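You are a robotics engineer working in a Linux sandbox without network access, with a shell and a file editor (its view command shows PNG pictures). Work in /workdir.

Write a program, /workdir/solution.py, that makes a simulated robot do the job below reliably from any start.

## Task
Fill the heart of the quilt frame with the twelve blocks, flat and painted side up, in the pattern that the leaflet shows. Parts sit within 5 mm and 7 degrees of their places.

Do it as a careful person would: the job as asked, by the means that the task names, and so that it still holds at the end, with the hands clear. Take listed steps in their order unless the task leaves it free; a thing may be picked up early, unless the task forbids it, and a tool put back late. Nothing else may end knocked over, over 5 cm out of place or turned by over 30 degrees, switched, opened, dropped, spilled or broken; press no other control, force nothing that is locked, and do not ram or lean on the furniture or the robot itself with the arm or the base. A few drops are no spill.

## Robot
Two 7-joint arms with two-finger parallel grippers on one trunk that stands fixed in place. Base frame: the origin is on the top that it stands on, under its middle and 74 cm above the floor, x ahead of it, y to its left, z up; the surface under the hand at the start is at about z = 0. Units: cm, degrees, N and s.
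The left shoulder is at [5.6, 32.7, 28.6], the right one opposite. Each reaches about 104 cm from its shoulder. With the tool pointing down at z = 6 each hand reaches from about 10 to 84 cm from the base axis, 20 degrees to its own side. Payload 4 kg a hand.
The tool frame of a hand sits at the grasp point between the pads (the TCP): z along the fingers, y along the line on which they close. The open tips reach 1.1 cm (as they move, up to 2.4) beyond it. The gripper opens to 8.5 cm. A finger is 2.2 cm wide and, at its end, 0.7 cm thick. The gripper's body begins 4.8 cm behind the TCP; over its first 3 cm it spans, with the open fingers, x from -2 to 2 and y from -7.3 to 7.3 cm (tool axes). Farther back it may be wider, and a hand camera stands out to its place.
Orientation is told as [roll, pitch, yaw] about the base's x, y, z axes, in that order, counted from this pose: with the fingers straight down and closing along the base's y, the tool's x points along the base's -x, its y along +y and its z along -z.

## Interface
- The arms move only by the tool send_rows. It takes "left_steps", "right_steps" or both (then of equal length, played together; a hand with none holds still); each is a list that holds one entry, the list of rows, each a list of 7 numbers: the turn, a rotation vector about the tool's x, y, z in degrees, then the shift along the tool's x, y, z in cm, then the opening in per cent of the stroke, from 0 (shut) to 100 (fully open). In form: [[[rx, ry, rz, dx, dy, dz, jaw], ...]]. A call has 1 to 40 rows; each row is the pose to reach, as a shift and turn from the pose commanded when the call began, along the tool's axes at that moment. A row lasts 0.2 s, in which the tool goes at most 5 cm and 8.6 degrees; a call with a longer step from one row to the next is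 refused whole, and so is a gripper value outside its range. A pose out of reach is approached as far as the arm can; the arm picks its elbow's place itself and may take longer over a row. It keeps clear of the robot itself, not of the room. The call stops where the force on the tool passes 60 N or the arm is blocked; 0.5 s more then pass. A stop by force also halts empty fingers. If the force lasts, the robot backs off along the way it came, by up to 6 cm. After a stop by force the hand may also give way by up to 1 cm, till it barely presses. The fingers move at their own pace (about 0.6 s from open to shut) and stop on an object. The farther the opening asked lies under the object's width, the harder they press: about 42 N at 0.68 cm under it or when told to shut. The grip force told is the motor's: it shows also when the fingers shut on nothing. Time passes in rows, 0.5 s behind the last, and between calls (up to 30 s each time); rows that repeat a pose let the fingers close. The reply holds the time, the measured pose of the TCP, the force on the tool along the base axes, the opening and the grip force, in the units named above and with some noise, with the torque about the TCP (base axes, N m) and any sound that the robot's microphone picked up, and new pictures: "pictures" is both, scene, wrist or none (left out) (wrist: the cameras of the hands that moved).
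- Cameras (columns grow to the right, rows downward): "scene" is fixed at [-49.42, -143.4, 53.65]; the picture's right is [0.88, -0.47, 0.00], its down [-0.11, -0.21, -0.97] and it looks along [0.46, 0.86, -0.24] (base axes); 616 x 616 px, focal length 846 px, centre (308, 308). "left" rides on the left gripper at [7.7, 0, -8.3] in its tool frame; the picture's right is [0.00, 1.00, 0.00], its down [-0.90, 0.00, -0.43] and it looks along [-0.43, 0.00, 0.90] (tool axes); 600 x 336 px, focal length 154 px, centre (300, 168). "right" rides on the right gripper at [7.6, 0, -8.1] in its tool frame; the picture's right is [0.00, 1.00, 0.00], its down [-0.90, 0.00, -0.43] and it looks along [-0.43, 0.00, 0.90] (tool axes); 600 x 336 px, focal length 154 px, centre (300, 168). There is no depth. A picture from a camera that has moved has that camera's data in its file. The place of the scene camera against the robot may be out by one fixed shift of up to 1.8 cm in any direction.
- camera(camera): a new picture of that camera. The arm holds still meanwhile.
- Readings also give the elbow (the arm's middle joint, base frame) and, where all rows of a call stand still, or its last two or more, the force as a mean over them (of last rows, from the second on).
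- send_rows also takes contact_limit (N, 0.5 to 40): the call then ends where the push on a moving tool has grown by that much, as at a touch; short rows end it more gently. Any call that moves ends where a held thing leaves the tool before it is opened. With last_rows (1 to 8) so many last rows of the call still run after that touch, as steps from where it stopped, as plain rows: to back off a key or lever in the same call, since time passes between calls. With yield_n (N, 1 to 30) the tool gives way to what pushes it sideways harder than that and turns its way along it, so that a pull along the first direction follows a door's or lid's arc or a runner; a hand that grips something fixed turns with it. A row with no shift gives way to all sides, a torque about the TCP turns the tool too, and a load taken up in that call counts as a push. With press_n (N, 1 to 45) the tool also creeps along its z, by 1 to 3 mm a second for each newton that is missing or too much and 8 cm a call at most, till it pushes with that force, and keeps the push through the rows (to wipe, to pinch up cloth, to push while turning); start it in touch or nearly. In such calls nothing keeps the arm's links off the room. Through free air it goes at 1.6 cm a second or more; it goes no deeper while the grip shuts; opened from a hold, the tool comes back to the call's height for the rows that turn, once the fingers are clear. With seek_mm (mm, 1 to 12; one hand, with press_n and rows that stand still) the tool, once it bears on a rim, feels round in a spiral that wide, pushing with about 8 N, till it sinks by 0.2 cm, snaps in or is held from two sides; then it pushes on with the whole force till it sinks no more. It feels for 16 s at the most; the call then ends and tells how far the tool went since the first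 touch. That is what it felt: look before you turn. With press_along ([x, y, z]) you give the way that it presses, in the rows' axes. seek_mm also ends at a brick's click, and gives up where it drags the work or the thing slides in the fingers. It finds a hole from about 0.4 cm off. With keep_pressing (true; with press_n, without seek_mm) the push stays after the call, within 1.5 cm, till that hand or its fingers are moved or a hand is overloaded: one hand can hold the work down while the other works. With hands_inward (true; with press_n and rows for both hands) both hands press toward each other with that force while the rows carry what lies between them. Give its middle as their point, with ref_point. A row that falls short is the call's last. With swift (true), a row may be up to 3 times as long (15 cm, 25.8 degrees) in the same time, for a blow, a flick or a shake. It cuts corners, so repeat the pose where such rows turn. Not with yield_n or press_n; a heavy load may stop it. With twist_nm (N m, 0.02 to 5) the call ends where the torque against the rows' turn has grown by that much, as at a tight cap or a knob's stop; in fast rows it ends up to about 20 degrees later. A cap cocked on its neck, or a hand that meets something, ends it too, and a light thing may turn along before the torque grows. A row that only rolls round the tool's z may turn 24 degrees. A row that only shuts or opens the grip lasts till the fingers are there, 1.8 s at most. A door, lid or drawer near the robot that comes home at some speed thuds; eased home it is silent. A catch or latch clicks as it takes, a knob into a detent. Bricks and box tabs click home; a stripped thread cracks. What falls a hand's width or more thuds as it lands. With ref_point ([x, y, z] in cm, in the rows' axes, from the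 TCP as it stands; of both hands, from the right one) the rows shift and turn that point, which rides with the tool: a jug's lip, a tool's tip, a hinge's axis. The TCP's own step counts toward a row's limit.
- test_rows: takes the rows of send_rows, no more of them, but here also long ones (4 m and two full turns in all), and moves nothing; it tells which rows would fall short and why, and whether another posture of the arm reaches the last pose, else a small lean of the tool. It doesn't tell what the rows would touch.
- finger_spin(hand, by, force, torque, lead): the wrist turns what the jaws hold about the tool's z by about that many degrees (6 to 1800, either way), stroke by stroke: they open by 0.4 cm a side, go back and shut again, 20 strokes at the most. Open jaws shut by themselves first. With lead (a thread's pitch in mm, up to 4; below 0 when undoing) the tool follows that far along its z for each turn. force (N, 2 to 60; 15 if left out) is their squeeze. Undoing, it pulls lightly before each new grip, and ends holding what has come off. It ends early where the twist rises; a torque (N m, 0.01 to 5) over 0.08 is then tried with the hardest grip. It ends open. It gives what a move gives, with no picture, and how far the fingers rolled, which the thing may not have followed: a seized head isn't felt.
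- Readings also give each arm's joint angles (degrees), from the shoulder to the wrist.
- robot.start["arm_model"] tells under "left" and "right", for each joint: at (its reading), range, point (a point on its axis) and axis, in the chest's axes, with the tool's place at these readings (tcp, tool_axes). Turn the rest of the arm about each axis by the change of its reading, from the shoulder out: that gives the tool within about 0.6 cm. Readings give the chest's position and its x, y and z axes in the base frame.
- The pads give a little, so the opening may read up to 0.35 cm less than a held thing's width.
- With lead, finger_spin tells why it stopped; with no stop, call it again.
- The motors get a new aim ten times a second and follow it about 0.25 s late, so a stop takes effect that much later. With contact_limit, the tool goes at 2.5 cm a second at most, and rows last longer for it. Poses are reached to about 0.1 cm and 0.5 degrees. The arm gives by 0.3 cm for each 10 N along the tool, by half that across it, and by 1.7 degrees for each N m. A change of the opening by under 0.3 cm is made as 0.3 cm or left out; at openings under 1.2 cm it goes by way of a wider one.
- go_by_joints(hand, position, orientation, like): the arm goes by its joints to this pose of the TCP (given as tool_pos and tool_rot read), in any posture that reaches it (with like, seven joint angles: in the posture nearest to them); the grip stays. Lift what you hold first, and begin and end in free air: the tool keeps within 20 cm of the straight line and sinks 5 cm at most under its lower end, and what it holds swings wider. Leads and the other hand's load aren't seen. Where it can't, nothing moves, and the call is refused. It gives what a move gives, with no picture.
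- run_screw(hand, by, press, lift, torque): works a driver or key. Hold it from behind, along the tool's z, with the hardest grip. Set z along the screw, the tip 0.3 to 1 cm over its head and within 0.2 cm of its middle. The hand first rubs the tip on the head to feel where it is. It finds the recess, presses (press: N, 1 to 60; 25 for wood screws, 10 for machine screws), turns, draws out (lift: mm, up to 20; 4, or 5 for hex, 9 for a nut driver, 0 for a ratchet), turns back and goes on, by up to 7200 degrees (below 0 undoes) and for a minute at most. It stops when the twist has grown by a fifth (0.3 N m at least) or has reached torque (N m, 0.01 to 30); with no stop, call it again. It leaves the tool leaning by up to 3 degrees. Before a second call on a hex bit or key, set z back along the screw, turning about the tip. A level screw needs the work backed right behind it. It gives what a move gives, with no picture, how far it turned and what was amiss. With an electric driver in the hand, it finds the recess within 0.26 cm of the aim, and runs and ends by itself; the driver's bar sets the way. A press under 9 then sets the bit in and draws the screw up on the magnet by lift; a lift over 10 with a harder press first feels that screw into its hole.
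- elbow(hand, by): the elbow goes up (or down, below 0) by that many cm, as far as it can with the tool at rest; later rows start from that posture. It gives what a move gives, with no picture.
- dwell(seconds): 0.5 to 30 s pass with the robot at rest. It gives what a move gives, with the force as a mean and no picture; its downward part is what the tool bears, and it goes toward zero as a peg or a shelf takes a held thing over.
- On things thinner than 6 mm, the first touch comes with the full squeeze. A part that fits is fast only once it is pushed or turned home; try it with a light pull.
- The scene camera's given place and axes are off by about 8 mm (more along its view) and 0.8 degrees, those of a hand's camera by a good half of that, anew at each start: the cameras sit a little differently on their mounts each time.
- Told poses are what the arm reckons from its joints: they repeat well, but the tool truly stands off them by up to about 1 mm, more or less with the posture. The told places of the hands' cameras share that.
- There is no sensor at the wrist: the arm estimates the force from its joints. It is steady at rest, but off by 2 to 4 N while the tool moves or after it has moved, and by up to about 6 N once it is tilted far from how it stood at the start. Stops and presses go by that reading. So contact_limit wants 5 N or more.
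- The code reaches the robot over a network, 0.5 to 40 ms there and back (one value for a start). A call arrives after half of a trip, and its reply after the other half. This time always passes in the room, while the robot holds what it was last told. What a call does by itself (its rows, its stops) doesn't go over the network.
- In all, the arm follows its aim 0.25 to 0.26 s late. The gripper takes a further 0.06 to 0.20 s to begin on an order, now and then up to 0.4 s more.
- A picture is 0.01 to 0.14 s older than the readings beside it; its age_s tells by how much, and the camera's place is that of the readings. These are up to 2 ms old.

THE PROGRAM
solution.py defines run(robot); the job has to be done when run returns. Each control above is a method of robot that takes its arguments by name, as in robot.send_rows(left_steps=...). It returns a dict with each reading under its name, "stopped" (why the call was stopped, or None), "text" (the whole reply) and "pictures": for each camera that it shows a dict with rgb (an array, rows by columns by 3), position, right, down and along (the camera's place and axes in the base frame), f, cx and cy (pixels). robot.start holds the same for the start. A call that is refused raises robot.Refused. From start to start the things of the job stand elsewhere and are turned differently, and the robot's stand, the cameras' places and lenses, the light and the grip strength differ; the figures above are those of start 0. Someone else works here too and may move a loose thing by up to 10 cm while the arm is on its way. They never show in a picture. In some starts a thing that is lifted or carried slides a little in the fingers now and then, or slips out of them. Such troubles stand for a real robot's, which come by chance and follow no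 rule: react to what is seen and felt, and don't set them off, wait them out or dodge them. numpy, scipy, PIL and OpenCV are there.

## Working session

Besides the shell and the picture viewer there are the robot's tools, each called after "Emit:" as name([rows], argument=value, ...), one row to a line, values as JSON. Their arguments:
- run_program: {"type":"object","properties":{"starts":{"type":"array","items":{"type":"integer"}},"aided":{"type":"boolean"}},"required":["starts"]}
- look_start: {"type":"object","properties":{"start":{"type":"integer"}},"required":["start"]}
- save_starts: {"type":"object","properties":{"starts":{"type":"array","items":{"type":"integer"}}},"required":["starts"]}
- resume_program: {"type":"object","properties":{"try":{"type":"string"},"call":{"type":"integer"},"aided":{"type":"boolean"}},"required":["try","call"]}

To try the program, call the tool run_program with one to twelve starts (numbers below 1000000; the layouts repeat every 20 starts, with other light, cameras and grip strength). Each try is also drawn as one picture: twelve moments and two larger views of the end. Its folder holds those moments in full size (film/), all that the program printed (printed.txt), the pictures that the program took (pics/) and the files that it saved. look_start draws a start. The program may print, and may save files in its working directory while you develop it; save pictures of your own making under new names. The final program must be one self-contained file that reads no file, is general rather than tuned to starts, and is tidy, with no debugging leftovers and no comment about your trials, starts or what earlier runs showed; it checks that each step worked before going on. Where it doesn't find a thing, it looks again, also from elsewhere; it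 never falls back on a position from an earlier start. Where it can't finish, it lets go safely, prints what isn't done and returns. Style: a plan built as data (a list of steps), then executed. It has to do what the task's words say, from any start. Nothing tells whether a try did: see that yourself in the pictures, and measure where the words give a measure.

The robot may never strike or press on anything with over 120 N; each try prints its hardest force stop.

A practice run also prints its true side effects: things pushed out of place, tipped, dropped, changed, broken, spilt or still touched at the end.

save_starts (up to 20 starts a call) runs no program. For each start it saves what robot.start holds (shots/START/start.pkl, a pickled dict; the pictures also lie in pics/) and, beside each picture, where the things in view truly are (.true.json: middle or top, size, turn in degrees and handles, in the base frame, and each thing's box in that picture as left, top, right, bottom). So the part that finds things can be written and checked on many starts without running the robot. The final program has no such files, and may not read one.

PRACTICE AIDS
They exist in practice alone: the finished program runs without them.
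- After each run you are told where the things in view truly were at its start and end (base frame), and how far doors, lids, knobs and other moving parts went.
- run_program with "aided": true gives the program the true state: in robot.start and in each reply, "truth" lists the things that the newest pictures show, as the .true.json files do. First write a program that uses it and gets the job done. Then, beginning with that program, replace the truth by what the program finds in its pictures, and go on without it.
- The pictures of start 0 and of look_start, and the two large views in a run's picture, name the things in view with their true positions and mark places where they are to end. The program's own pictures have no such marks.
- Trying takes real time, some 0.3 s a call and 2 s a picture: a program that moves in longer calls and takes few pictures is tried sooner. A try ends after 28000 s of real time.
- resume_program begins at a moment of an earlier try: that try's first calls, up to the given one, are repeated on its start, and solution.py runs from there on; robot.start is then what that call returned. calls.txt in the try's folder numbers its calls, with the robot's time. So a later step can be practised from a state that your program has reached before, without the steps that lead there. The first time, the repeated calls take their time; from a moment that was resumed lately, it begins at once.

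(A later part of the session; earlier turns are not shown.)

```bash
cd /workdir && cat src/e_motion.py src/f_grips.py
```

```text
def box_distance(points, middle, half):
    beyond = abs(points - middle) - half
    return np.linalg.norm(np.maximum(beyond, 0), axis=-1) + np.minimum(beyond.max(-1), 0)


def ball_distance(centres, balls):
    """From each centre to the nearest surface of the balls (x, y, z, radius)."""
    return (cdist(centres.reshape(-1, 3), balls[:, :3]) - balls[:, 3]).min(1).reshape(centres.shape[:-1])


class Room:
    """The things that the arms have to keep clear of, as the pictures show them."""
    # The rail on the left wall and its two pegs, as boxes (middle, half sizes) from the table's corner.
    RAIL = [((-50, -1, 46), (31, 1, 4.3)), ((-28.6, -5, 46.3), (1.4, 5.5, 1.3)), ((-70.8, -5, 46.3), (1.8, 6, 1.5))]
    MAST_FOOT = ((-1, 0, 5), (9.5, 4.6, 5.5))
    MAST = np.array([(-0.33 * up, 0, 10 + up, 3.0) for up in range(0, 80, 4)])
    BEHIND = -18        # nothing is known of the room behind this x
    TABLE_DEPTH = 78    # from the back wall, but for a margin
    CLUTTER = 2.6       # no loose thing on the table is higher

    def __init__(self):
        self.corner, self.leaflets, self.frame = None, [], None
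        self.doubt = 1.0

    def bodies(self):
        """The convex things that can hide a block."""
        frame = [] if self.frame is None else [carried(self.frame, FRAME.corners)]
        return frame + [leaflet_corners(foot) for foot in self.leaflets]

    def distance(self, points):
        """To the walls, the rail, the leaflets and the robot's mast."""
        distances = [(self.corner - points[..., :2]).min(-1), points[..., 0] - self.BEHIND]
        distances += [box_distance(points - np.r_[self.corner, 0], *box) for box in self.RAIL]
        for foot in self.leaflets:
            x, y, z = np.moveaxis(carried(np.linalg.inv(foot), points), -1, 0)
            face = (z * SHEET_LEAN - x * SHEET_HEIGHT) / np.hypot(SHEET_LEAN, SHEET_HEIGHT)
            beyond = np.stack([np.max([face, z - SHEET_HEIGHT, x - SHEET_DEPTH], 0), abs(y) - SHEET_WIDTH / 2], -1)
            distances.append(np.linalg.norm(np.maximum(beyond, 0), axis=-1) + np.minimum(beyond.max(-1), 0))
        return np.min([np.min(distances, 0) - self.doubt, box_distance(points, *self.MAST_FOOT),
                       ball_distance(points, self.MAST)], 0)

    def on_table(self, points):
        beyond = points[..., :2] - self.corner
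        return (beyond[..., 0] > -self.TABLE_DEPTH) & (beyond.max(-1) < 0)

    def height(self, points):
        """Over the things that lie on the table."""
        height = points[..., 2] - self.CLUTTER
        if self.frame is None:
            return height
        return np.minimum(height, box_distance(carried(np.linalg.inv(self.frame), points), 0, [*BORDER[2], RIM]))


MARGIN = 2.0        # to everything, on the way
CRUISE = 5.1        # the hand and its load stay above this level on the way
EFFORT = np.array([1, 1, 0.7, 0.8, 0.4, 0.5, 0.25])
# Detours are sought by shifting the tool and by nudging the joints.
SHIFTS = np.array(list(itertools.product((-6, 0, 6), (-6, 0, 6), (0, 3, 9))))
NUDGES = np.random.default_rng(0).normal(size=(130, 7)) * [35, 16, 35, 14, 0, 0, 0]


def effort(first, second):
    return np.linalg.norm((first - second) * EFFORT, axis=-1)


def swung(joints):
    """How far the elbow is swung to the side."""
    return np.minimum(abs(joints[:, 2]), 180 - abs(joints[:, 2])) * abs(np.sin(np.radians(joints[:, 1])))


def ends_of(tools, load):
    """The corners of the fingertips and of the block between them, for each pose of the tool."""
    ends = raised(rectangle(1.1, 3.2), FINGERTIP)
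    if load:
        ends = np.r_[ends, carried(load.block(np.eye(4)), load.kind.corners)]
    return ends @ tools[:, :3, :3].transpose(0, 2, 1) + tools[:, None, :3, 3]


class Arm:
    """One arm with its hand and camera: where it may go, and the calls that take it there.

    One arm works at a time; the other waits in its home posture.
    """

    def __init__(self, robot, side, room):
        self.robot, self.side, self.room = robot, side, room
        self.chain = Chain(robot.start["arm_model"][side], np.array(robot.start["chest position"]))
        self.other = None
        self.load = None        # the grip on the block in the fingers
        self.jaw = 100.0
        self.note(robot.start)
        self.aim = self.tool    # the pose last commanded
        self.home = self.joints
        self.camera = Camera(between(self.tool, told_place(robot.start["pictures"][side])))
        self.first_view = View(robot.start["pictures"][side], self.camera, self.opening)
        self.stops = self.postures_over(range(12, 60, 10), range(-72, 80, 12), (13, 25))

    # -------- planning

    def postures_over(self, *grid):
        return self.chain.postures([pose(*spot) @ DOWN for spot in itertools.product(*grid)], range(-75, 76, 25))[1]

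    def body(self, joints):
        """Balls (x, y, z, radius) that cover the arm and its column in that posture."""
        return np.r_[self.chain.column, np.c_[self.chain.balls(joints)[0][0], RADII]]

    def clearance(self, joints, others, load=None):
        """For each posture: the least gap to the room and the other balls, and the lowest level of fingers and load."""
        centres, tools = self.chain.balls(joints)
        gaps = np.minimum(self.room.distance(centres), ball_distance(centres, others) - 1) - RADII
        gaps[:, BUT_FINGERS] = np.minimum(gaps, self.room.height(centres) - RADII)[:, BUT_FINGERS]
        hand = centres[:, BEYOND_FOREARM]
        to_upper_arm = np.linalg.norm(hand[:, :, None] - centres[:, None, UPPER_ARM], axis=-1) - RADII[UPPER_ARM]
        own = np.minimum(ball_distance(hand, self.chain.column), to_upper_arm.min(2)) - RADII[BEYOND_FOREARM]
        ends = ends_of(tools, load)
        beside = np.minimum(self.room.distance(ends), ball_distance(ends, np.r_[others, self.chain.column]))
        return np.c_[gaps, own, beside].min(1), ends[..., 2].min(1)

    def passable(self, firsts, lasts, others, load=None, ends=None):
        """Whether the joints can go straight from the first postures to the last; near the ends, less room will do."""
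        firsts, lasts = np.broadcast_arrays(np.atleast_2d(firsts), lasts)
        counts = (effort(firsts, lasts) / 2).astype(int) + 2
        joints = np.concatenate([np.linspace(a, b, n) for a, b, n in zip(firsts, lasts, counts)])
        gaps, levels = self.clearance(joints, others, load)
        least_gap, least_level = MARGIN, CRUISE
        if ends is not None:
            end_gaps, end_levels = self.clearance(ends, others, load)
            least_gap = np.minimum(MARGIN, (end_gaps + 0.03 * effort(joints[:, None], ends)).min(1))
            least_level = min(CRUISE, end_levels.min() - 0.1)
        return np.logical_and.reduceat((gaps > least_gap - 0.2) & (levels > least_level), np.cumsum(counts) - counts)

    def attainable(self, joints):
        """Leave out postures that take a joint nearly all round, or the upper arm through a blocked vertical."""
        upright = self.chain.shoulder + np.outer(np.arange(0, self.chain.upper, 3), [0, 0, 1])
        blocked = self.room.distance(upright).min() < RADII[UPPER_ARM].max() + 1 + MARGIN
        return (abs(joints - self.home)[:, [0, 2]].max(1) < 200) & ~(blocked & (joints[:, 1] * self.joints[1] < 0))

    def working_postures(self):
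        levels = self.chain.forward(self.stops)[0][:, 2, 3]
        low = self.stops[(swung(self.stops) < 30) & (levels < 15) & self.attainable(self.stops)]
        return low[self.clearance(low, self.other.chain.column)[0] > MARGIN]

    def choose_home(self):
        """Choose a posture that is little in the other arm's way, and from which this one gets to its work easily."""
        others = self.other.body(self.other.joints)
        y = self.chain.shoulder[1]
        homes = self.postures_over(range(4, 50, 9), y + np.sign(y) * np.arange(-12, 40, 10), (28, 42, 56))
        homes[:, 6] = self.joints[6]
        gap = self.clearance(homes, others)[0]
        homes, gap = (values[(gap > MARGIN) & self.attainable(homes)] for values in (homes, gap))
        needed = self.other.chain.balls(self.other.working_postures())[0][:, ::2]
        crowding = [np.clip(8 - (ball_distance(needed, self.body(home)) - RADII[::2]).min(1), 0, 8).mean()
                    for home in homes]
        costs = (300 * np.array(crowding) + 0.4 * effort(homes, self.joints) + 0.5 * swung(homes)
                 + 8 * np.maximum(5 - gap, 0) + np.maximum(25 - self.chain.slack(homes), 0))
        best, working = np.argsort(costs)[:40], self.working_postures()
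        for i in best:
            nearest = working[np.argsort(effort(working, homes[i]))[:12]]
            costs[i] -= 120 * np.sqrt(self.passable(homes[i], nearest, self.other.chain.column).mean())
        reachable = (home for home in homes[np.argsort(costs)[:8]] if self.route(self.joints, home, others))
        self.home = next(reachable, self.joints)

    def options(self, goals, *onward):
        """The postures at the goals from which rows get on to the onward poses: each one's goal, joints and cost."""
        others = self.other.body(self.other.home)
        which, joints = self.chain.postures(goals)
        gap, slack, later = self.clearance(joints, others)[0], self.chain.slack(joints), joints
        for poses in onward:
            later, reached = self.chain.follow(later, np.reshape(poses, (-1, 4, 4))[which])
            gap = np.where(reached, np.minimum(gap, self.clearance(later, others)[0]), -1)
            slack = np.minimum(slack, self.chain.slack(later))
        cost = 14 * np.maximum(3.5 - gap, 0) ** 2 + 0.4 * np.maximum(18 - slack, 0) ** 2 + 0.3 * swung(joints)
        good = (gap > 0.6) & (slack > 5) & self.attainable(joints)
        return which[good], joints[good], cost[good]

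    def route(self, start, goal, others, load=None):
        """Postures between which the joints can go straight from the start to the goal, or None."""
        def passable(firsts, lasts):
            return self.passable(firsts, lasts, others, load, np.array([start, goal]))

        def first_passable(ways):
            ways = ways[np.argsort(effort(ways[:, 1:], ways[:, :-1]).sum(1))[:200]]
            for some in np.split(ways, range(20, len(ways), 20)):
                for leg in range(ways.shape[1] - 1):
                    some = some[passable(some[:, leg], some[:, leg + 1])] if len(some) else some
                if len(some):
                    return list(some[0, 1:])
            return None

        def free_stops(near, count):
            tool = self.chain.forward(near)[0][0]
            nudged = near + NUDGES
            moved = np.tile(tool, (len(nudged), 1, 1))
            moved[:, :3, 3] = self.chain.forward(nudged)[0][:, :3, 3]
            moved[:len(SHIFTS), :3, 3], nudged[:len(SHIFTS)] = tool[:3, 3] + SHIFTS, near
            beside, reached = self.chain.follow(nudged, moved)
            stops = np.r_[beside[reached], np.c_[self.stops[:, :6], np.full(len(self.stops), near[6])]]
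            stops = stops[np.argsort(effort(stops, near))[:4 * count]]
            return stops[(self.clearance(stops, others, load)[0] > MARGIN) & (self.chain.slack(stops) > 3)][:count]

        def length(way):
            return effort(np.array([start, *way[:-1]]), way).sum()

        if self.clearance(goal, others, load)[0][0] < 0.3:
            return None
        if passable(start, goal)[0]:
            return [goal]
        outs, middles, ins = (free_stops(near, 120) for near in (start, (start + goal) / 2, goal))
        ways = [first_passable(np.array([(start, stop, goal) for stop in np.r_[outs, middles, ins]]).reshape(-1, 3, 7))]
        if len(outs) and len(ins) and not (ways[0] and length(ways[0]) < 1.3 * effort(start, goal) + 20):
            pairs = itertools.product(outs[passable(start, outs)], ins[passable(goal, ins)])
            ways.append(first_passable(np.array([(start, *pair, goal) for pair in pairs]).reshape(-1, 4, 7)))
        return min((way for way in ways if way), key=length, default=None)

    def legs(self, start, goal):
        """The joints' straight way between two postures, in parts along which the tool goes nearly straight too."""
        path = self.chain.forward(np.linspace(start, goal, 13))[0][:, :3, 3]
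        bulge = np.linalg.norm(path - np.linspace(path[0], path[-1], 13), axis=1).max()
        if bulge < 12 and path[:, 2].min() > path[[0, -1], 2].min() - 3:
            return [goal]
        return self.legs(start, (start + goal) / 2) + self.legs((start + goal) / 2, goal)

    def reaches(self, goal):
        """Whether rows can take the tool to a goal nearby."""
        joints, reached = self.chain.follow(self.joints, goal)
        gap = self.clearance(joints, self.other.body(self.other.joints))[0]
        return reached[0] and self.chain.slack(joints)[0] > 1 and gap[0] > -0.5

    # -------- moving

    def note(self, reply):
        self.joints = np.array(reply[f"{self.side}_joint angles"], float)
        self.tool = pose(*reply[f"{self.side}_tool_pos"], *reply[f"{self.side}_tool_rot"]) @ DOWN
        self.opening = reply[f"{self.side}_gripper_width"]

    def look(self):
        view = View(self.robot.camera(camera=self.side)["pictures"][self.side], self.camera, self.opening)
        self.tool = view.tool
        return view

    def order(self, goal, control, arguments):
        """Call a control that takes the tool to the goal; tell why it stopped early, or None.

        A call that is stopped only for a block that has been let go, or whose loss is known, is made again.
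        """
        for _ in range(2):
            try:
                reply = control(**arguments())
            except self.robot.Refused as refusal:
                raise NoWay(f"the {self.side} arm refuses a move: {refusal}") from None
            self.note(reply)
            stopped = reply["stopped"]
            self.aim = self.tool if stopped else goal
            if self.load and self.opening < self.load.width - 0.45:
                lost, self.load = self.load, None
                raise Slipped(lost.kind, lost.block(self.tool)[:2, 3])
            if not (stopped and "left the tool" in stopped):
                break
        return stopped

    def go_home(self):
        if effort(self.joints, self.home) > 12:
            self.go(self.home)

    def travel(self, goal):
        """Go to a posture through free air, once the other arm is out of the way."""
        self.other.go_home()
        self.go(goal)

    def go(self, goal):
        self.rise()
        way = self.route(self.joints, goal, self.other.body(self.other.joints), self.load)
        if not way:
            raise NoWay(f"the {self.side} arm finds no free way")
        for joints in [joints for leg in zip([self.joints, *way], way) for joints in self.legs(*leg)]:
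            self.swing(joints)

    def swing(self, goal, halvings=3):
        """Go straight by the joints; in parts, where the robot refuses the whole."""
        aim = self.chain.forward(goal)[0][0]
        place = numbers(aim @ DOWN).tolist()
        arguments = dict(hand=self.side, position=place[:3], orientation=place[3:], like=goal.tolist())
        try:
            if stopped := self.order(aim, self.robot.go_by_joints, lambda: arguments):
                raise Trouble(stopped)
        except NoWay:
            if not halvings:
                raise
            for part in ((self.joints + goal) / 2, goal):
                self.swing(part, halvings - 1)

    def rise(self, spare=0.6):
        """Lift the fingers and their load to where they pass over everything on the table."""
        lack = CRUISE + spare - ends_of(self.aim[None], self.load)[..., 2].min()
        if lack > 0.5 and (stopped := self.steer(lifted(self.aim, lack), step=1.5)):
            raise Trouble(stopped)

    def steer(self, *goals, step=2.0, rest=0, **limits):
        """Take the tool along straight lines through the goals; tell why it stopped early, or None."""
        def arguments():
            rows = [np.zeros(6)]
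            for goal in goals:
                move = between(self.aim, goal)
                row = np.r_[Rotation.from_matrix(move[:3, :3]).as_rotvec(degrees=True), move[:3, 3]]
                turn, shift = np.split(row - rows[-1], 2)
                count = int(max(np.linalg.norm(turn) / 5, np.linalg.norm(shift) / step)) + 1
                rows += list(np.linspace(rows[-1], row, count + 1)[1:])
            rows = rows[1:] + rows[-1:] * rest
            return {f"{self.side}_steps": [[[*row.tolist(), self.jaw] for row in rows]], **limits}

        return self.order(goals[-1], self.robot.send_rows, arguments)

    def set_opening(self, opening):
        """Open or shut the fingers where the hand stands."""
        jaw = float(np.clip(opening / JAW, 0, 100))
        if jaw != self.jaw:
            self.jaw = jaw
            self.steer(self.aim, rest=3)


# ---------------------------------------------------------------- how to take a block and where to let it go

BITE = 0.55         # the fingers take only the top of a block, so that they stay above its neighbours in the frame
SPARE = 1.4         # the fingers open this much wider than a block
TILTS = {0: 0, 10: 20, -10: 28, 20: 50, -20: 85, 30: 120, -30: 220, 42: 260}     # the hand's lean and its cost
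LAYING_TILTS = (0, 10, -10, 20, -20, 30)


@dataclass(eq=False)
class Grip:
    kind: Kind
    place: np.ndarray       # of the tool, in the block's axes
    width: float
    cost: float

    def block(self, tool):
        return tool @ np.linalg.inv(self.place)

    def low(self, block):
        return block @ self.place

    def high(self, block):
        return lifted(block @ self.place, max(CRUISE + 0.6 - self.kind.lowest(block), 3))

    @property
    def bite(self):
        """How far the fingertips reach under the painted face."""
        return -carried(self.place, raised(rectangle(1.1, 1), FINGERTIP))[:, 2].min()

    def fits(self, block, relief):
        """Whether the open fingers stay above the things beside the block."""
        across = self.width / 2 + np.linspace(0.1, SPARE / 2 + 0.9, 5)
        tips = carried(self.low(block), np.array(list(itertools.product(
            np.linspace(-1.1, 1.1, 6), np.r_[across, -across], (FINGERTIP, FINGERTIP - 1.5)))))
        return (tips[:, 2] > relief.level(tips) + 0.05).all()


def grips_of(kind, tilts=TILTS):
    """The ways to take a flat block across its width, with the hand leaning along its length."""
    grips = []
    shifts = (0, -2, 2) if np.sort(abs(kind.outline[:, 0]))[0] > 3.2 else (0,)
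    for yaw, shift, tilt in itertools.product(range(0, 360, 90 if len(kind.turns) == 4 else 180), shifts, tilts):
        side = 1 if tilt >= 0 else -1
        lowest_corner = pose(yaw=yaw) @ pose(shift + side * 1.1 * np.exp(-abs(tilt) / 20), 0, -BITE, pitch=tilt)
        place = lowest_corner @ pose(-side * 1.1, 0, FINGERTIP) @ DOWN
        grips.append(Grip(kind, place, kind.width, TILTS[tilt] + 15 * abs(shift)))
    return grips


def any_grips_of(kind, block, relief):
    """The ways to take a block by any two opposite faces, however it lies."""
    pairs = [(np.eye(4), kind.width), (pose(roll=90), THICK)] + [(pose(yaw=90), kind.width)] * (len(kind.turns) == 4)
    grips = []
    for (axes, width), pitch, yaw in itertools.product(pairs, range(0, 360, 15), (0, 180)):
        towards = pose(z=-THICK / 2) @ axes @ pose(pitch=pitch) @ pose(yaw=yaw)
        surface = 1 / abs(towards[:3, 2] / [abs(kind.outline[:, 0]).min(), kind.width / 2, THICK / 2]).max()
        lean = slope(block @ towards)
        if lean < 70 and surface < 2.4:
            deepest_first = (
                Grip(kind, towards @ pose(z=surface - depth + FINGERTIP) @ DOWN, width, 0.03 * lean ** 2 + cost)
                for depth, cost in ((1.0, 0), (0.7, 20), (0.45, 60)))
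            grips += itertools.islice((grip for grip in deepest_first if grip.fits(block, relief)), 1)
    return grips


def attitudes_of(kind):
    """The ways to let a block go on the table. Each costs the more, the less likely the block then comes to lie flat.

    From an edge of its underside it falls flat, or, tilted past its balance, on its side; from a tip it falls anyhow.
    """
    attitudes = [(pose(), 0), (pose(roll=180), 2500)]
    for angle, cost in ((25, 200), (45, 700), (65, 750), (92, 950), (105, 1100)):
        attitudes += [(pose(pitch=angle), cost), (pose(pitch=-angle), cost)]
    for start, end in sides_of(kind.outline):
        turn = pose(yaw=np.degrees(np.arctan2(*(end - start)[1::-1])))
        along, inward, _ = (kind.middle - start) @ turn[:3, :3]
        if 0.5 < along < np.linalg.norm(end - start) - 0.5:
            balance = np.degrees(np.arctan2(inward, THICK / 2))
            costs = {20: 50, balance - 16: 200, balance - 7: 300, 90: 900, 172 - balance: 1200}
            attitudes += [(pose(roll=angle) @ turn.T, cost) for angle, cost in costs.items()]
    return [(lifted(lean, -kind.lowest(lean)), cost) for lean, cost in attitudes]


@dataclass(eq=False)
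class Move:
    """One arm takes a block with one grip, from a posture over it to a posture over the target."""
    arm: Arm
    grip: Grip
    target: np.ndarray
    over_source: np.ndarray
    over_target: np.ndarray
    cost: float

    def has_way(self):
        arm, others = self.arm, self.arm.other.body(self.arm.other.home)
        return (arm.route(arm.joints, self.over_source, others)
                and arm.route(self.over_source, self.over_target, others, self.grip))


def moves_of(arms, grips, source, targets, extra_costs=None):
    """The ways to bring a block from the source to one of the targets with one of the grips, the easiest first."""
    moves = []
    for arm in arms:
        taken, over_source, source_cost = arm.options([g.high(source) for g in grips], [g.low(source) for g in grips])
        source_cost = source_cost + 0.15 * effort(over_source, arm.joints)
        pairs = [(i, j) for i in np.unique(taken) for j, target in enumerate(targets)
                 if slope(grips[i].low(target) @ DOWN) < 65]
        left, over_target, target_cost = arm.options([grips[i].high(targets[j]) for i, j in pairs],
                                                     [grips[i].low(targets[j]) for i, j in pairs])
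        for pair in np.unique(left):
            i, j = pairs[pair]
            firsts, lasts = over_source[taken == i], over_target[left == pair]
            costs = source_cost[taken == i, None] + target_cost[left == pair] + 0.5 * effort(firsts[:, None], lasts)
            a, b = np.unravel_index(np.argmin(costs), costs.shape)
            cost = costs[a, b] + grips[i].cost + (extra_costs[j] if extra_costs else 0)
            moves.append(Move(arm, grips[i], targets[j], firsts[a], lasts[b], cost))
    return sorted(moves, key=lambda move: move.cost)


def touching(point, tool):
    """The pose, turned like the tool, in which the shut fingertips rest on a level face around the point."""
    tips = raised(rectangle(1.1, 0.7), SHUT_FINGERTIP) @ tool[:3, :3].T
    bearing = np.average(tips, 0, np.exp((tips[:, 2].min() - tips[:, 2]) / 0.1))
    return pose(*(point - [*bearing[:2], tips[:, 2].min()] - tool[:3, 3])) @ tool


def way_in(slot, laid, eagerness):
    """Two places in the frame: where a block sinks clear of the laid blocks, and where it then sinks clear of the rim.

    The laid blocks stand higher than the rim, so between the two the block can push them aside. With more eagerness
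    it keeps farther from both.
    """
    shifts = np.stack(np.meshgrid(*[np.linspace(-0.9, 0.9, 91)] * 2), -1).reshape(-1, 2)
    off, outline = np.linalg.norm(shifts, axis=1), slot.kind.lying(slot.place)
    to_blocks, to_rim = (np.min([separation(outline, other, shifts) for other in others] + [np.ones(len(shifts))], 0)
                         for others in (laid, sides_of(HEART)[..., :2]))
    first = np.minimum(to_blocks, 0.45 * eagerness) - 0.2 * off
    second = np.minimum(to_rim, 0.25 * eagerness) - 0.25 * off + 0.15 * np.minimum(to_blocks, 0.05)
    return [pose(*shifts[np.argmax(score)]) @ slot.place for score in (first, second)]
```

```bash
cd /workdir && cat src/g_survey.py
```

```text
# ---------------------------------------------------------------- what lies where

AHEAD = np.array([35.0, 0.0])       # the looking begins here, in front of the robot, as long as no frame has been seen
# For a camera's calibration, around a spot near the frame: farther from the shoulder, aside and high.
VIEWPOINTS = [(-10, 0, 21), (2, 11, 16), (2, -11, 16), (8, 0, 19), (-8, -12, 15), (-8, 12, 15), (14, 8, 17)]


@dataclass(eq=False)
class Block:
    """A block that lies flat on the table."""
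    kind: Kind
    place: np.ndarray
    grain: float = np.inf       # of the picture that showed it


@dataclass(eq=False)
class Stray:
    """A block that may lie anyhow near a spot."""
    kind: Kind
    spot: np.ndarray


class Survey:
    """What is known of the table, and the looking that keeps it up to date."""

    def __init__(self, room, arms):
        self.room, self.arms = room, arms
        self.overviews = [arm.first_view for arm in arms]
        self.loose = []
        self.strays = []
        self.lost = []          # strays that have been looked for in vain
        self.laid = {}          # for each filled slot, its block's place in the frame
        self.bare = np.zeros(MAP.shape[:2], bool)       # where the table has been seen bare

    def look_at(self, spot, height, arms, earlier=(), slant=0):
        """Take a picture from about slant cm beside a spot, if possible turned otherwise than the earlier ones."""
        ways = np.array(list(itertools.product(range(0, 360, 45), (-10, -2, 6, 14), (-16, -8, 0, 8, 16))))
        goals = [pose(*spot, height, yaw=yaw) @ pose(ahead, aside) @ DOWN for yaw, ahead, aside in ways]
        askew = 0.8 * (ways[:, 1] - 4) ** 2 + (0.4 + 0.1 * slant) * (ways[:, 2] - slant) ** 2
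        for view in earlier:
            askew += 8 * np.maximum(80 - abs((ways[:, 0] - numbers(view.tool @ DOWN)[5] + 180) % 360 - 180), 0)
        choices = []
        for arm in arms:
            which, joints, costs = arm.options(goals)
            choices += zip(costs + askew[which] + 0.4 * effort(joints, arm.joints), itertools.repeat(arm), joints)
        for _, arm, joints in sorted(choices, key=lambda choice: choice[0])[:60:10]:
            with suppress(NoWay):
                arm.travel(joints)
                return arm.look()
        raise NoWay("no hand gets over that spot")

    # -------- the room and the cameras

    def find_furniture(self, views):
        self.room.corner = find_corner(views)
        self.room.leaflets = find_leaflets(views, self.room.corner)
        if self.room.frame is None:
            self.room.frame = find_frame(views, self.room.bodies())
        trace("room", self.room.corner, [numbers(l)[[0, 1, 5]] for l in self.room.leaflets], None if self.room.frame is None else numbers(self.room.frame)[[0, 1, 5]], len(self.loose))

    def size_up_room(self):
        """Find the walls, the leaflets and the frame, and a place for each arm to wait in."""
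        self.find_furniture(self.overviews)
        for arm in self.arms:
            arm.choose_home()

    def calibrate_camera(self, arm):
        """Look at the same things from several sides, and work out how the hand's camera sits on its mount."""
        base = arm.chain.shoulder[:2]
        middle = AHEAD if self.room.frame is None else self.room.frame[:2, 3]
        outward = unit(middle - base)
        reach = np.clip(np.linalg.norm(middle - base) - 6, 36, 52)
        views = []
        for farther, aside, height in VIEWPOINTS:
            spot = base + outward * (reach + farther) + outward[::-1] * [-aside, aside]
            with suppress(NoWay):
                views.append(self.look_at(spot, height, [arm], views[-2:]))
                self.overviews.append(views[-1])
                self.find_furniture(self.overviews)
                if len(views) >= 3 and all([self.refine_camera(arm, views) for _ in range(3)][1:]):
                    return
        raise Trouble(f"the {arm.side} camera's pictures don't agree")

    def refine_camera(self, arm, views):
        sightings = [seen for view in views for seen in find_blocks(view, self.room.bodies())]
        for view in views if self.room.frame is not None else []:
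            if apart(view.eye, self.room.frame) < 35:
                seen = fit(view, FRAME, self.room.frame, (1, 1, 1, 1, 1, 3), view.hidden(self.room.bodies()[1:]), WIDE)
                if seen.agreement() > 0.7 and seen.edges.sought > 60:
                    seen.place = level(seen.place, 0)
                    sightings.append(seen)
        groups = gather(sightings, 2.2 if arm.camera.calibrated else 3.5)
        doubt = calibrate(arm.camera, groups)
        arm.camera.calibrated = doubt.max() < 0.15
        for group in groups:
            if group[0].shape is FRAME:
                self.room.frame = group[0].place
        trace("calibrated", arm.side, numbers(arm.camera.error), doubt, [(g[0].shape is FRAME, len(g)) for g in groups if g[0].shape is FRAME], len(groups))
        return arm.camera.calibrated

    def take_stock(self):
        """Go through the pictures again with the calibrated cameras."""
        self.room.doubt = 0.2
        self.size_up_room()
        if all(self.sight_frame(view) is None for view in reversed(self.overviews)):
            self.find_frame_again()
        for view in self.overviews:
            self.take_in(view)

    # -------- the frame and the blocks in it

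    def leaflets(self):
        return [leaflet_corners(foot) for foot in self.room.leaflets]

    def loads(self):
        return [carried(arm.load.block(arm.tool), arm.load.kind.corners) for arm in self.arms if arm.load]

    def sight_frame(self, view):
        """The frame's pose as this picture has it, which takes out what the arm is off by in this posture; or None."""
        if self.room.frame is None:
            return None
        laid = [carried(self.room.frame @ place, slot.kind.corners) for slot, place in self.laid.items()]
        hidden = view.hidden(self.leaflets() + self.loads() + laid)
        for reaches in (NEAR, WIDE):
            seen = fit(view, FRAME, self.room.frame, (0.5, 0.5, 0.1, 0.1, 0.1, 2), hidden, reaches)
            trace("frame", numbers(between(self.room.frame, seen.place)), "doubt", seen.doubt[[0, 1, 5]], "agree %.2f" % seen.agreement(), seen.edges.sought)
            if seen.agreement() > 0.65 and seen.doubt[:2].max() < 0.09:
                self.room.frame = level(seen.place, 0)
                return seen.place
        return None

    def find_frame_again(self):
        """Look for the frame from higher up, around where it last was."""
        near = AHEAD if self.room.frame is None else self.room.frame[:2, 3]
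        views = []
        for shift in ((0, 0), (0, 10), (0, -10), (-10, 0), (0, 35), (0, -35), (0, 60)):
            with suppress(NoWay):
                views.append(self.look_at(near + shift, 20, self.arms, views[-1:]))
                if (frame := find_frame(views, self.leaflets() + self.loads())) is not None:
                    self.room.frame = frame
                if self.sight_frame(views[-1]) is not None:
                    return
        raise Trouble("the frame is not to be seen")

    def check_laid(self, view, frame):
        """Measure the blocks in the frame and take those that lie amiss for strays; give the slots seen to be right."""
        hidden, right = view.hidden(self.loads()), []
        for slot, place in list(self.laid.items()):
            seen = fit(view, slot.kind, frame @ place, (0.15, 0.15, 0.02, 0.05, 0.05, 2), hidden, (2.5, 1.5))
            if seen.grain > 0.16 or seen.edges.sought < 20:
                continue
            agreement = seen.agreement(2 * PLAY)
            if agreement < 0.9:
                shifted = fit(view, slot.kind, frame @ place, (0.5, 0.5, 0.02, 0.05, 0.05, 6), hidden, WIDE)
                if shifted.agreement(2 * PLAY) > agreement + 0.1:
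                    seen, agreement = shifted, shifted.agreement(2 * PLAY)
            new = level(between(frame, seen.place), FLOOR + THICK)
            trace("   laid", slot.name, (numbers(new) - numbers(slot.place))[[0, 1]], "yaw %.1f" % numbers(between(slot.place, new))[5], "change", (numbers(new) - numbers(place))[[0, 1, 5]], "agree %.2f" % agreement, seen.edges.sought, "doubt %.3f" % seen.doubt[:2].max())
            if agreement > 0.75 and seen.doubt[:2].max() < 0.04:
                self.laid[slot] = new
                right.append(slot)
            if agreement < 0.6 or not slot.holds(self.laid[slot]):
                self.distrust(slot)
        return [slot for slot in right if slot in self.laid]

    def distrust(self, slot):
        trace("DISTRUST", slot.name)
        self.strays.append(Stray(slot.kind, (self.room.frame @ self.laid.pop(slot))[:2, 3]))

    def inspect(self):
        """Look at the heart from several sides till every block has been seen to lie right; tell whether all do."""
        unseen, views = set(SLOTS), []
        while unseen and len(views) < 5 and not self.strays:
            spot = np.mean([(self.room.frame @ slot.place)[:2, 3] for slot in unseen], 0)
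            views.append(self.look_at(spot, 13, self.arms, views[-2:]))
            if (frame := self.sight_frame(views[-1])) is None:
                self.find_frame_again()
            else:
                unseen -= set(self.check_laid(views[-1], frame))
        for slot in unseen if not self.strays else ():
            self.distrust(slot)
        return not self.strays

    # -------- the blocks on the table

    def take_in(self, view):
        """Bring the list of loose blocks and the map of the bare table up to date; give the blocks in sight."""
        bodies = self.room.bodies() + self.loads()
        self.bare |= view.chart("table", 0, bodies) > 0.5
        table = view.colours["table"] & ~view.hidden(bodies)

        def gone(block):
            column, row = np.round(view.pixels(block.place[:3, 3])).astype(int)
            patch = table[max(row - 1, 0):max(row + 2, 0), max(column - 1, 0):max(column + 2, 0)]
            return view.grain(block.place[:3, 3]) < 0.3 and patch.sum() > 7

        self.loose = [block for block in self.loose if not gone(block)]
        sightings = find_blocks(view, bodies)
        for seen in sightings:
            known = [block for block in self.loose if apart(block.place, seen.place) < 2.2]
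            if all(seen.grain < 1.3 * block.grain or apart(block.place, seen.place) > 1 for block in known):
                self.loose = [block for block in self.loose if block not in known]
                self.loose.append(Block(seen.shape, seen.place, seen.grain))
        return sightings

    def look_again(self, arm, block):
        """Look at a block from over it; give it as it now lies, or None if it is no longer there as it was."""
        view = arm.look()
        self.take_in(view)
        kind, hidden = block.kind, view.hidden(self.room.bodies())
        found = [other for other in self.loose if other.kind is kind and apart(other.place, block.place) < 1.2]
        self.loose = [other for other in self.loose if other not in found]
        guess = kind.like(found[0].place, block.place) if found else block.place
        seen = fit(view, kind, guess, (0.3, 0.3, 0.02, 0.01, 0.01, 4), hidden)
        change = numbers(between(block.place, seen.place))
        trace("block", kind.name, numbers(seen.place)[[0, 1, 5]], "off", change[[0, 1, 5]], "agree %.2f" % seen.agreement(), seen.edges.sought, "doubt", seen.doubt[[0, 1, 5]])
        if seen.agreement() < 0.65 or seen.doubt[:2].max() > 0.12:
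            self.strays.append(Stray(kind, block.place[:2, 3]))
            return None
        self.loose.append(Block(kind, level(seen.place, THICK), seen.grain))
        return self.loose[-1] if abs(change[5]) < 8 else None

    def work_area(self):
        """The cells of the map where blocks may lie."""
        beyond = MAP - self.room.corner
        area = self.room.on_table(MAP) & (beyond[..., 1] > -105)
        return area & (self.room.distance(raised(MAP, 1.0)) > 0) & (self.room.height(raised(MAP, 3.0)) > 0)

    def find(self, kind):
        """The loose blocks of that kind; if none is known, look wherever the table hasn't been seen bare."""
        passed = np.zeros(MAP.shape[:2], bool)
        for count in range(14):
            if blocks := [block for block in self.loose if block.kind is kind]:
                return blocks
            unknown = self.work_area() & ~self.bare & ~passed
            promise = cv2.GaussianBlur(unknown.astype(np.float32), (0, 0), 5 / CELL) * unknown
            spot = MAP.reshape(-1, 2)[np.argmax(promise)]
            passed |= np.linalg.norm(MAP - spot, axis=-1) < 11
            trace("search", kind.name, spot)
            with suppress(NoWay):
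                self.take_in(self.look_at(spot, 17 + count % 3 * 2, self.arms))
        self.bare[:] = False
        raise Trouble(f"no {kind.name} block is to be seen")

    def relief(self, without=None):
        """The frame and the blocks that are known to lie flat."""
        frame = self.room.frame
        loose = [(block.kind.lying(block.place), THICK, block.kind.colour, "wood")
                 for block in self.loose if block is not without]
        laid = [(slot.kind.lying(frame @ place), FLOOR + THICK, slot.kind.colour, "wood")
                for slot, place in self.laid.items()]
        border, heart = (carried(frame, raised(outline, 0))[:, :2] for outline in (BORDER, HEART))
        return Relief([*loose, (border, RIM, "dark", "dark"), (heart, FLOOR, "wood", "wood"), *laid])

    def free_spots(self, radius, near, count):
        """Spots of bare table in the open, where both arms get to if possible, the handiest first."""
        free = self.bare & self.work_area() & (self.relief().level(MAP) == 0)
        for stray in self.strays:
            free &= np.linalg.norm(MAP - stray.spot, axis=-1) > 5
        width = cv2.distanceTransform(free.astype(np.uint8), cv2.DIST_L2, 5) * CELL
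        cramped = np.maximum(14 - self.room.distance(raised(MAP, 12.0)), 0)
        costs = 0.3 * np.linalg.norm(MAP - near, axis=-1) + 4 * cramped
        for arm in self.arms:
            costs += np.maximum(abs(np.linalg.norm(MAP - arm.chain.shoulder[:2], axis=-1) - 48) - 16, 0)
        costs = np.where(width > radius, costs + 3 * np.maximum(radius + 3 - width, 0), np.inf)
        spots = []
        while len(spots) < count and np.isfinite(costs.min()):
            spots.append(MAP.reshape(-1, 2)[np.argmin(costs)])
            costs[np.linalg.norm(MAP - spots[-1], axis=-1) < 8] = np.inf
        return spots

    def lacks(self, kind):
        """Whether a block of that kind is not accounted for."""
        known = [*self.loose, *self.laid, *(arm.load for arm in self.arms if arm.load)]
        return sum(thing.kind is kind for thing in known) < sum(slot.kind is kind for slot in SLOTS)

    def recall_lost(self):
        self.strays += [stray for stray in self.lost if self.lacks(stray.kind)]
        self.lost = []

    def locate(self, stray):
        """Look at a stray from several sides; give its pose, or None if it lies flat on the table or is not there."""
        kind, views, sightings = stray.kind, [], []

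        def doubtful(block):
            """A block that is raised or tilted seems to lie elsewhere from each side."""
            return (block.kind is kind and np.linalg.norm(block.place[:2, 3] - stray.spot) < STRAY_RANGE
                    and sum(apart(block.place, seen.place) < 0.45 for seen in sightings) < 2)

        for height in (15, 14, 13):
            views.append(self.look_at(stray.spot, height, self.arms, views, slant=8))
            if np.linalg.norm(stray.spot - self.room.frame[:2, 3]) < 20:
                self.sight_frame(views[-1])
            sightings += self.take_in(views[-1])
            if len(views) > 1:
                self.loose = [block for block in self.loose if not doubtful(block)]
                if not self.lacks(kind):
                    return None
        place = find_stray(kind, stray.spot, views, self.relief(), self.leaflets())
        if place is not None and slope(place) < 6 and abs(place[2, 3] - THICK) < 0.35:
            self.loose.append(Block(kind, level(place, THICK)))
            return None
        return place
```

```bash
cd /workdir && cat src/h_job.py
```

```text
# ---------------------------------------------------------------- the job

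ROUNDS = 30         # of work on one slot
SETBACKS = 7        # that are borne on one slot
OVER_BARE_TABLE = Room.CLUTTER + 0.6     # the hand may go this much lower than planned where nothing lies
SQUEEZE = 1.0       # the fingers are told to shut this far under a block's width


class Job:
    """The handling of the blocks."""

    def __init__(self, robot):
        self.room = Room()
        left, right = self.arms = [Arm(robot, side, self.room) for side in ("left", "right")]
        left.other, right.other = right, left
        self.survey = Survey(self.room, self.arms)
        self.setbacks, self.easings = 0, Counter()

    # -------- taking and putting

    def pick(self, arm, grip, place):
        """From over a block, take it and lift it."""
        kind, low = grip.kind, grip.low(place)
        stopped = arm.steer(low @ pose(z=-1.5)) or arm.steer(low, step=0.3, contact_limit=8)
        if not stopped:
            arm.set_opening(grip.width - SQUEEZE)
        width = arm.opening
        trace("gripped", width, numbers(between(low, arm.tool)))
        if stopped or abs(width - grip.width) > 0.3:
            self.survey.strays.append(Stray(kind, place[:2, 3]))
            self.let_go(arm, grip.width + SPARE)
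            raise Trouble(stopped or f"the fingers shut to {width} cm on the {kind.name} block")
        # A square is counted so that its x axis runs between the fingers, like that of the others.
        turn = max(kind.turns, key=lambda turn: abs((turn @ grip.place)[1, 1]))
        arm.load = Grip(kind, turn @ grip.place, grip.width, grip.cost)
        arm.rise()

    def fetch(self, block, move):
        """Take a loose block over the move's target; tell whether it lay as the move expected."""
        arm, grip = move.arm, move.grip
        trace("fetch", grip.kind.name, arm.side, "lean %.0f" % slope(grip.place @ DOWN), "cost %.0f" % move.cost, move.over_source.round(), move.over_target.round())
        arm.set_opening(grip.width + SPARE)
        arm.travel(move.over_source)
        block = self.survey.look_again(arm, block)
        if block is None or not grip.fits(block.place, self.survey.relief(block)):
            return False
        self.survey.loose.remove(block)
        self.pick(arm, grip, block.place)
        arm.travel(move.over_target)
        return True

    @staticmethod
    def let_go(arm, opening):
        """Open the fingers and draw them back."""
        arm.load = None
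        arm.set_opening(opening)
        arm.steer(arm.aim @ pose(z=-1.8), step=0.6)

    def set_down(self, arm, target):
        """From over a target on the table, put the block in the fingers there."""
        grip = arm.load
        arm.steer(lifted(grip.low(grip.kind.like(target, grip.block(arm.tool))), -0.1), step=0.3, contact_limit=6)
        place = grip.block(arm.tool)
        trace("set down", grip.kind.name, numbers(place))
        self.let_go(arm, grip.width + SPARE)
        if slope(place) < 3 and place[2, 3] < THICK + 0.3:
            self.survey.loose.append(Block(grip.kind, level(place, THICK)))
        else:
            self.survey.strays.append(Stray(grip.kind, place[:2, 3]))
        arm.rise()

    def places_on_table(self, kind, near, count):
        spots = self.survey.free_spots(max(kind.radius + 1.5, 5), near[:2, 3], count)
        return [pose(*spot, yaw=yaw) for spot in spots for yaw in range(0, 360, 45)]

    def stands(self, kind, near, count):
        """Poses in which to let a block go on free spots, all raised by OVER_BARE_TABLE, and their costs."""
        choices = list(itertools.product(self.places_on_table(kind, near, count), attitudes_of(kind)))
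        return ([lifted(place @ lean, OVER_BARE_TABLE) for place, (lean, _) in choices],
                [cost for _, (_, cost) in choices])

    def put_away(self, arm):
        """Put the block in the fingers on a free spot of the table, as nearly flat as the grip allows."""
        grip = arm.load
        stands, costs = map(np.array, self.stands(grip.kind, grip.block(arm.tool), 4))
        handy = [i for i, stand in enumerate(stands) if slope(grip.low(stand) @ DOWN) < 65]
        stands, costs = stands[handy], costs[handy]
        which, joints, awkward = arm.options(list(map(grip.high, stands)), list(map(grip.low, stands)))
        for i in np.argsort(costs[which] + awkward + 0.5 * effort(joints, arm.joints))[:120:10]:
            with suppress(NoWay):
                arm.travel(joints[i])
                return self.set_down(arm, lifted(stands[which[i]], -OVER_BARE_TABLE))
        raise NoWay(f"there is no free spot for the {grip.kind.name} block")

    # -------- sliding with the fingertips

    def hover_to_slide(self, tops, shifts):
        """Take a hand over a block, ready for the first of the shifts that one can make; give arm, touch and shift.

        The first of the points on the block's top is over its middle; the others serve only for pulling.
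        """
        tools = [pose(pitch=lean, yaw=yaw) @ DOWN
                 for yaw in range(0, 360, 15) for lean in (0, 12, -12, 25, -25, 40, 55, 65)]
        touches = np.array([touching(top, tool) for top in tops for tool in tools])
        highs, offsets = lifted(touches, max(CRUISE + 1.5 - tops[0][2], 2)), np.repeat(tops - tops[0], len(tools), 0)
        awkward = 600 * (1 + touches[:, 2, 2]) + 20 * np.linalg.norm(offsets, axis=1)
        usable = [(arm, np.unique(arm.options(highs, touches)[0])) for arm in self.arms]
        for shift in shifts:
            moved, choices = shift @ touches, []
            pulling = (offsets * unit((moved - touches)[:, :3, 3])).sum(1) >= 0.7 * np.linalg.norm(offsets, axis=1)
            for arm, some in usable:
                some = some[pulling[some]]
                which, joints, costs = arm.options(highs[some], touches[some], (touches + moved)[some] / 2, moved[some])
                costs = costs + 0.3 * effort(joints, arm.joints) + awkward[some[which]]
                choices += zip(costs, itertools.repeat(arm), joints, some[which])
            for _, arm, joints, which in sorted(choices, key=lambda choice: choice[0])[:30:6]:
                with suppress(NoWay):
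                    arm.set_opening(0)
                    arm.travel(joints)
                    trace("slide", arm.side, tops[0], offsets[which], (moved - touches)[which, :3, 3], "lean %.0f" % slope(touches[which] @ DOWN), joints.round())
                    return arm, touches[which], shift
        raise NoWay("no hand gets at the block")

    @staticmethod
    def press(arm, touch):
        """Lower the shut fingertips on a block; tell how much higher than expected they meet it."""
        arm.set_opening(0)
        if not arm.steer(lifted(touch, 1.0), step=0.5, contact_limit=8):
            arm.steer(lifted(touch, -0.12), step=0.12, contact_limit=8)
        trace("press %.2f" % (arm.tool[2, 3] - touch[2, 3]))
        return arm.tool[2, 3] - touch[2, 3]

    def slide(self, arm, touch, shift):
        """Move a block along under the fingertips."""
        pressing = lifted(touch, self.press(arm, touch) - 0.25)
        arm.steer(pressing, step=0.15)
        arm.steer(shift @ pressing, step=0.4, contact_limit=20)
        trace("slid", (arm.tool - touch)[:3, 3])
        arm.steer(lifted(arm.aim, 1.5), step=0.75)

    def shifts_into_the_open(self, kind, place, relief):
        """The straight ways to slide a block, first those after which a hand takes it most easily."""
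        columns = np.concatenate([arm.chain.column for arm in self.arms])
        points, top = carried(place, kind.skin), kind.top(place)

        def openness(points):
            return np.minimum(self.room.distance(points), ball_distance(points, columns))

        def overlap(points):
            return np.maximum(relief.level(points) - points[..., 2] - 0.25, 0).mean(-1).max()

        def ease(place):
            if slope(place) > 10:
                grips = any_grips_of(kind, place, relief)[::3]
            else:
                grips = [grip for grip in grips_of(kind, (0, 20, -20, 42)) if grip.fits(place, relief)]
            highs, lows = [grip.high(place) for grip in grips], [grip.low(place) for grip in grips]
            ways = [arm.options(highs, lows) for arm in self.arms]
            return min([700] + [grips[i].cost + cost for which, _, costs in ways for i, cost in zip(which, costs)])

        scored = []
        for way, length in itertools.product(raised(COMPASS[::5], 0), (1.5, 4, 8, 14)):
            swept = points + np.linspace(0.5, length, 12)[:, None, None] * way
            if (overlap(swept) <= overlap(points) + 0.002 and self.room.on_table(swept).all()
                    and openness(swept).min() > min(openness(points).min(), 1) - 0.1):
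                shift = pose(*length * way)
                headroom = min(openness(top[None] + length * way + [0, 0, 9])[0], 14)
                scored.append((ease(shift @ place) - 8 * headroom + 3 * length, shift))
        return [shift for _, shift in sorted(scored, key=lambda entry: entry[0])]

    def draw_out(self, block):
        """Slide a loose block that the fingers can't get around into the open."""
        kind, place = block.kind, block.place
        ends = [raised(kind.middle[:2] * 0.35 + corner * 0.65, 0) for corner in kind.outline if abs(corner[0]) > 3]
        shifts = self.shifts_into_the_open(kind, place, self.survey.relief(block))
        tops = np.array([kind.top(place), *(carried(place, end) for end in ends)])
        arm, touch, shift = self.hover_to_slide(tops, shifts)
        self.slide(arm, touch, shift)
        self.survey.loose.remove(block)
        self.survey.strays.append(Stray(kind, (shift @ place)[:2, 3]))

    # -------- laying

    @staticmethod
    def measure_load(arm, view):
        """See that the block sits in the fingers as it was taken, and take up what little it is off."""
        grip = arm.load
        seen = fit(view, grip.kind, grip.block(arm.tool), (0.025, 0.02, 0.05, 0.1, 0.5, 0.3), view.hidden(margin=3))
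        trace("load", numbers(between(grip.block(arm.tool), seen.place)), "agree %.2f" % seen.agreement(), seen.edges.sought)
        if seen.agreement() < 0.6:
            raise Trouble(f"the {grip.kind.name} block has slid in the fingers")
        grip.place = between(seen.place, arm.tool)

    def insert(self, arm, slot):
        """From over its slot, lower the block in the fingers beside the laid ones, push it up to them and sink it."""
        kind, grip, survey = slot.kind, arm.load, self.survey
        for eagerness in (1, 1.4, 0.6):
            view = arm.look()
            if (frame := survey.sight_frame(view)) is None:
                survey.find_frame_again()
                raise Trouble("the frame is not where it was")
            self.measure_load(arm, view)
            survey.check_laid(view, frame)
            if survey.strays:
                raise Trouble("a block in the frame lies amiss")
            turn = between(frame @ slot.place, kind.like(frame @ slot.place, grip.block(arm.tool)))
            laid = [other.kind.lying(place) for other, place in survey.laid.items()]
            first, second, last = (frame @ place @ turn for place in (*way_in(slot, laid, eagerness), slot.place))
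            if not arm.reaches(grip.low(last)):
                raise Trouble(f"the hand can't lay the {kind.name} block from here")
            deep = all(grip.fits(place, survey.relief()) for place in (second, last))
            height = 0.04 if deep else min(grip.bite + 0.08, RIM - FLOOR - 0.1)
            over_rim = RIM - FLOOR + 0.3
            arm.steer(grip.low(lifted(first, THICK + 0.4)), step=0.5)
            stopped = arm.steer(grip.low(lifted(first, over_rim)), step=0.25, contact_limit=7)
            if not stopped:
                arm.steer(grip.low(lifted(second, over_rim)), step=0.15, contact_limit=7)
                stopped = arm.steer(grip.low(lifted(second, height)), step=0.15, contact_limit=7)
            trace("insert", slot.name, "bite %.2f height %.2f" % (grip.bite, height), "miss", numbers(between(lifted(second, height), grip.block(arm.tool))), stopped)
            if not stopped or grip.block(arm.tool)[2, 3] < last[2, 3] + height + 0.05:
                break
            arm.rise()
        else:
            raise Trouble(f"the {slot.name} block meets something on its way in")
        if deep:
            arm.steer(grip.low(lifted(last, height)), step=0.1, contact_limit=7)
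        place = level(between(frame, grip.block(arm.tool) @ np.linalg.inv(turn)), FLOOR + THICK)
        survey.laid[slot] = place
        self.let_go(arm, grip.width + 0.6)
        self.press_home(arm, slot, frame @ place)

    def press_home(self, arm, slot, place):
        """Press on a block in its slot, and feel and see whether it lies flat there."""
        high = self.press(arm, touching(slot.kind.top(place), arm.aim))
        arm.rise(2)
        arm.set_opening(slot.kind.width + SPARE)
        if high > 0.22:
            return self.survey.distrust(slot)
        view = arm.look()
        if (frame := self.survey.sight_frame(view)) is None:
            return self.survey.find_frame_again()
        self.survey.check_laid(view, frame)

    def easiest(self, moves):
        """The easiest of the moves for which the way is free; after each setback, another one."""
        moves = sorted(moves, key=lambda move: move.cost)[:12]
        skipped = self.setbacks % max(len(moves), 1)
        return next((move for move in moves[skipped:] + moves[:skipped] if move.has_way()), None)

    def moves_into(self, slot, source, relief):
        grips = [grip for grip in grips_of(slot.kind, LAYING_TILTS) if grip.fits(source, relief)]
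        return moves_of(self.arms, grips, source, [self.room.frame @ slot.place @ turn for turn in slot.kind.turns])

    def staging_move(self, block, slot, most):
        """A move to a free spot, from which the block gets to its slot at no more than that cost; or None."""
        relief = self.survey.relief(block)
        grips = [grip for grip in grips_of(block.kind) if grip.fits(block.place, relief)]
        targets = [lifted(place, THICK) for place in self.places_on_table(block.kind, block.place, 4)]
        best = {}
        for move in moves_of(self.arms, grips, block.place, targets):
            best.setdefault(id(move.target), move)
        moves = []
        for move in list(best.values())[:16]:
            onward = self.moves_into(slot, move.target, relief)
            if onward and onward[0].cost < most:
                move.cost += onward[0].cost
                moves.append(move)
        return self.easiest(moves)

    def advance(self, slot):
        """Bring a block into the slot, or else to where it can be taken there from."""
        blocks = self.survey.find(slot.kind)
        sources = {move: block for block in blocks
                   for move in self.moves_into(slot, block.place, self.survey.relief(block))}
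        move = self.easiest(sources)
        block = sources.get(move, blocks[self.setbacks % len(blocks)])
        cost = move.cost if move else np.inf
        if cost > 220 and (staging := self.staging_move(block, slot, cost - 80)):
            if self.fetch(block, staging):
                self.set_down(staging.arm, staging.target)
        elif not move:
            self.draw_out(block)
        elif self.fetch(block, move):
            self.insert(move.arm, slot)

    # -------- putting right

    def retrieve(self, stray):
        """Bring a stray one stage nearer to lying flat, in its slot or on the table."""
        kind, survey = stray.kind, self.survey
        place = survey.locate(stray)
        trace("stray", kind.name, stray.spot, None if place is None else numbers(place))
        if place is None:
            survey.lost += [stray] * survey.lacks(kind)
            return survey.strays.remove(stray)
        stray.spot = kind.top(place)[:2]
        for slot in (slot for slot in SLOTS if slot.kind is kind and slot not in survey.laid):
            goal = kind.like(self.room.frame @ slot.place, place)
            aligned, sunk = np.trace(between(goal, place)) > 3.85, place[2, 3] < goal[2, 3] + 1.2
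            if aligned and sunk and apart(place, goal) < 2 and self.easings[slot] < 3:
                self.easings[slot] += 1
                return self.ease_in(stray, slot, place, goal)
        relief = survey.relief()
        move = self.easiest(moves_of(self.arms, any_grips_of(kind, place, relief), place, *self.stands(kind, place, 1)))
        if not move:
            shifts = self.shifts_into_the_open(kind, place, relief)
            return self.slide(*self.hover_to_slide(kind.top(place)[None], shifts))
        trace("retrieve", move.arm.side, "width", move.grip.width, "lean %.0f" % slope(move.grip.low(place) @ DOWN), "to", numbers(move.target), "cost %.0f" % move.cost)
        move.arm.set_opening(move.grip.width + SPARE)
        move.arm.travel(move.over_source)
        survey.strays.remove(stray)
        self.pick(move.arm, move.grip, place)
        move.arm.travel(move.over_target)
        self.set_down(move.arm, lifted(move.target, -OVER_BARE_TABLE))

    def ease_in(self, stray, slot, place, goal):
        """Slide a block that lies partly in its slot home, a little farther where it hangs on an edge."""
        kind = slot.kind
        downhill = unit(place[:2, 2]) * 0.2 if slope(place) > 2 else (0, 0)
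        shift = pose(*downhill) @ level(goal, 0) @ np.linalg.inv(level(place @ pose(z=-THICK), 0))
        arm, touch, shift = self.hover_to_slide(kind.top(place)[None], [shift])
        self.slide(arm, touch, shift)
        self.survey.strays.remove(stray)
        self.survey.laid[slot] = slot.place
        self.press_home(arm, slot, goal)

    # -------- the steps of the plan

    def lay(self, slot):
        """Fill a slot, and put right whatever goes wrong on the way."""
        self.setbacks, self.easings = 0, Counter()
        for _ in range(ROUNDS):
            holding = [arm for arm in self.arms if arm.load]
            empty = [due for due in SLOTS[:SLOTS.index(slot) + 1] if due not in self.survey.laid]
            try:
                if holding:
                    self.put_away(holding[0])
                elif self.survey.strays:
                    self.retrieve(self.survey.strays[-1])
                elif empty:
                    self.advance(empty[0])
                else:
                    return
            except Slipped as slip:
                print(f"Setback: {slip}.")
                self.survey.strays.append(Stray(slip.kind, slip.spot))
            except Trouble as trouble:
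                print(f"Setback: {trouble}.")
                self.survey.recall_lost()
                self.setbacks += 1
                if self.setbacks > SETBACKS:
                    raise
        raise Trouble("it doesn't come to lie in its slot")

    def check_pattern(self):
        for _ in range(3):
            if self.survey.inspect():
                return
            self.lay(SLOTS[-1])
        raise Trouble("not all blocks are seen to lie in their slots")

    def clear_hands(self):
        """Put down whatever the hands hold, and take them away from the work."""
        for arm in self.arms:
            with suppress(Trouble):
                if arm.load:
                    self.put_away(arm)
            with suppress(Trouble):
                if arm.load:
                    self.set_down(arm, level(arm.load.block(arm.tool), THICK))
            arm.rise(3)
        for arm in self.arms:
            with suppress(NoWay):
                arm.go_home()


def run(robot):
    job = Job(robot)
    survey, (left, right) = job.survey, job.arms
    plan = [("size up the room", survey.size_up_room),
            ("calibrate the right camera", survey.calibrate_camera, right),
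            ("calibrate the left camera", survey.calibrate_camera, left),
            ("find the frame and the blocks", survey.take_stock),
            *[(f"lay the {slot.name} block", job.lay, slot) for slot in SLOTS],
            ("check the pattern", job.check_pattern),
            ("take the hands away", job.clear_hands)]
    for done, (name, step, *arguments) in enumerate(plan):
        try:
            step(*arguments)
        except Exception as trouble:        # whatever it is, the hands have to let go safely
            print(f"Could not {name}: {trouble}.")
            print("Not done: " + "; ".join([name] + [later for later, *_ in plan[done + 1:-1]]) + ".")
            with suppress(Trouble):
                job.clear_hands()
            return
    print("All twelve blocks lie in the heart.")
```

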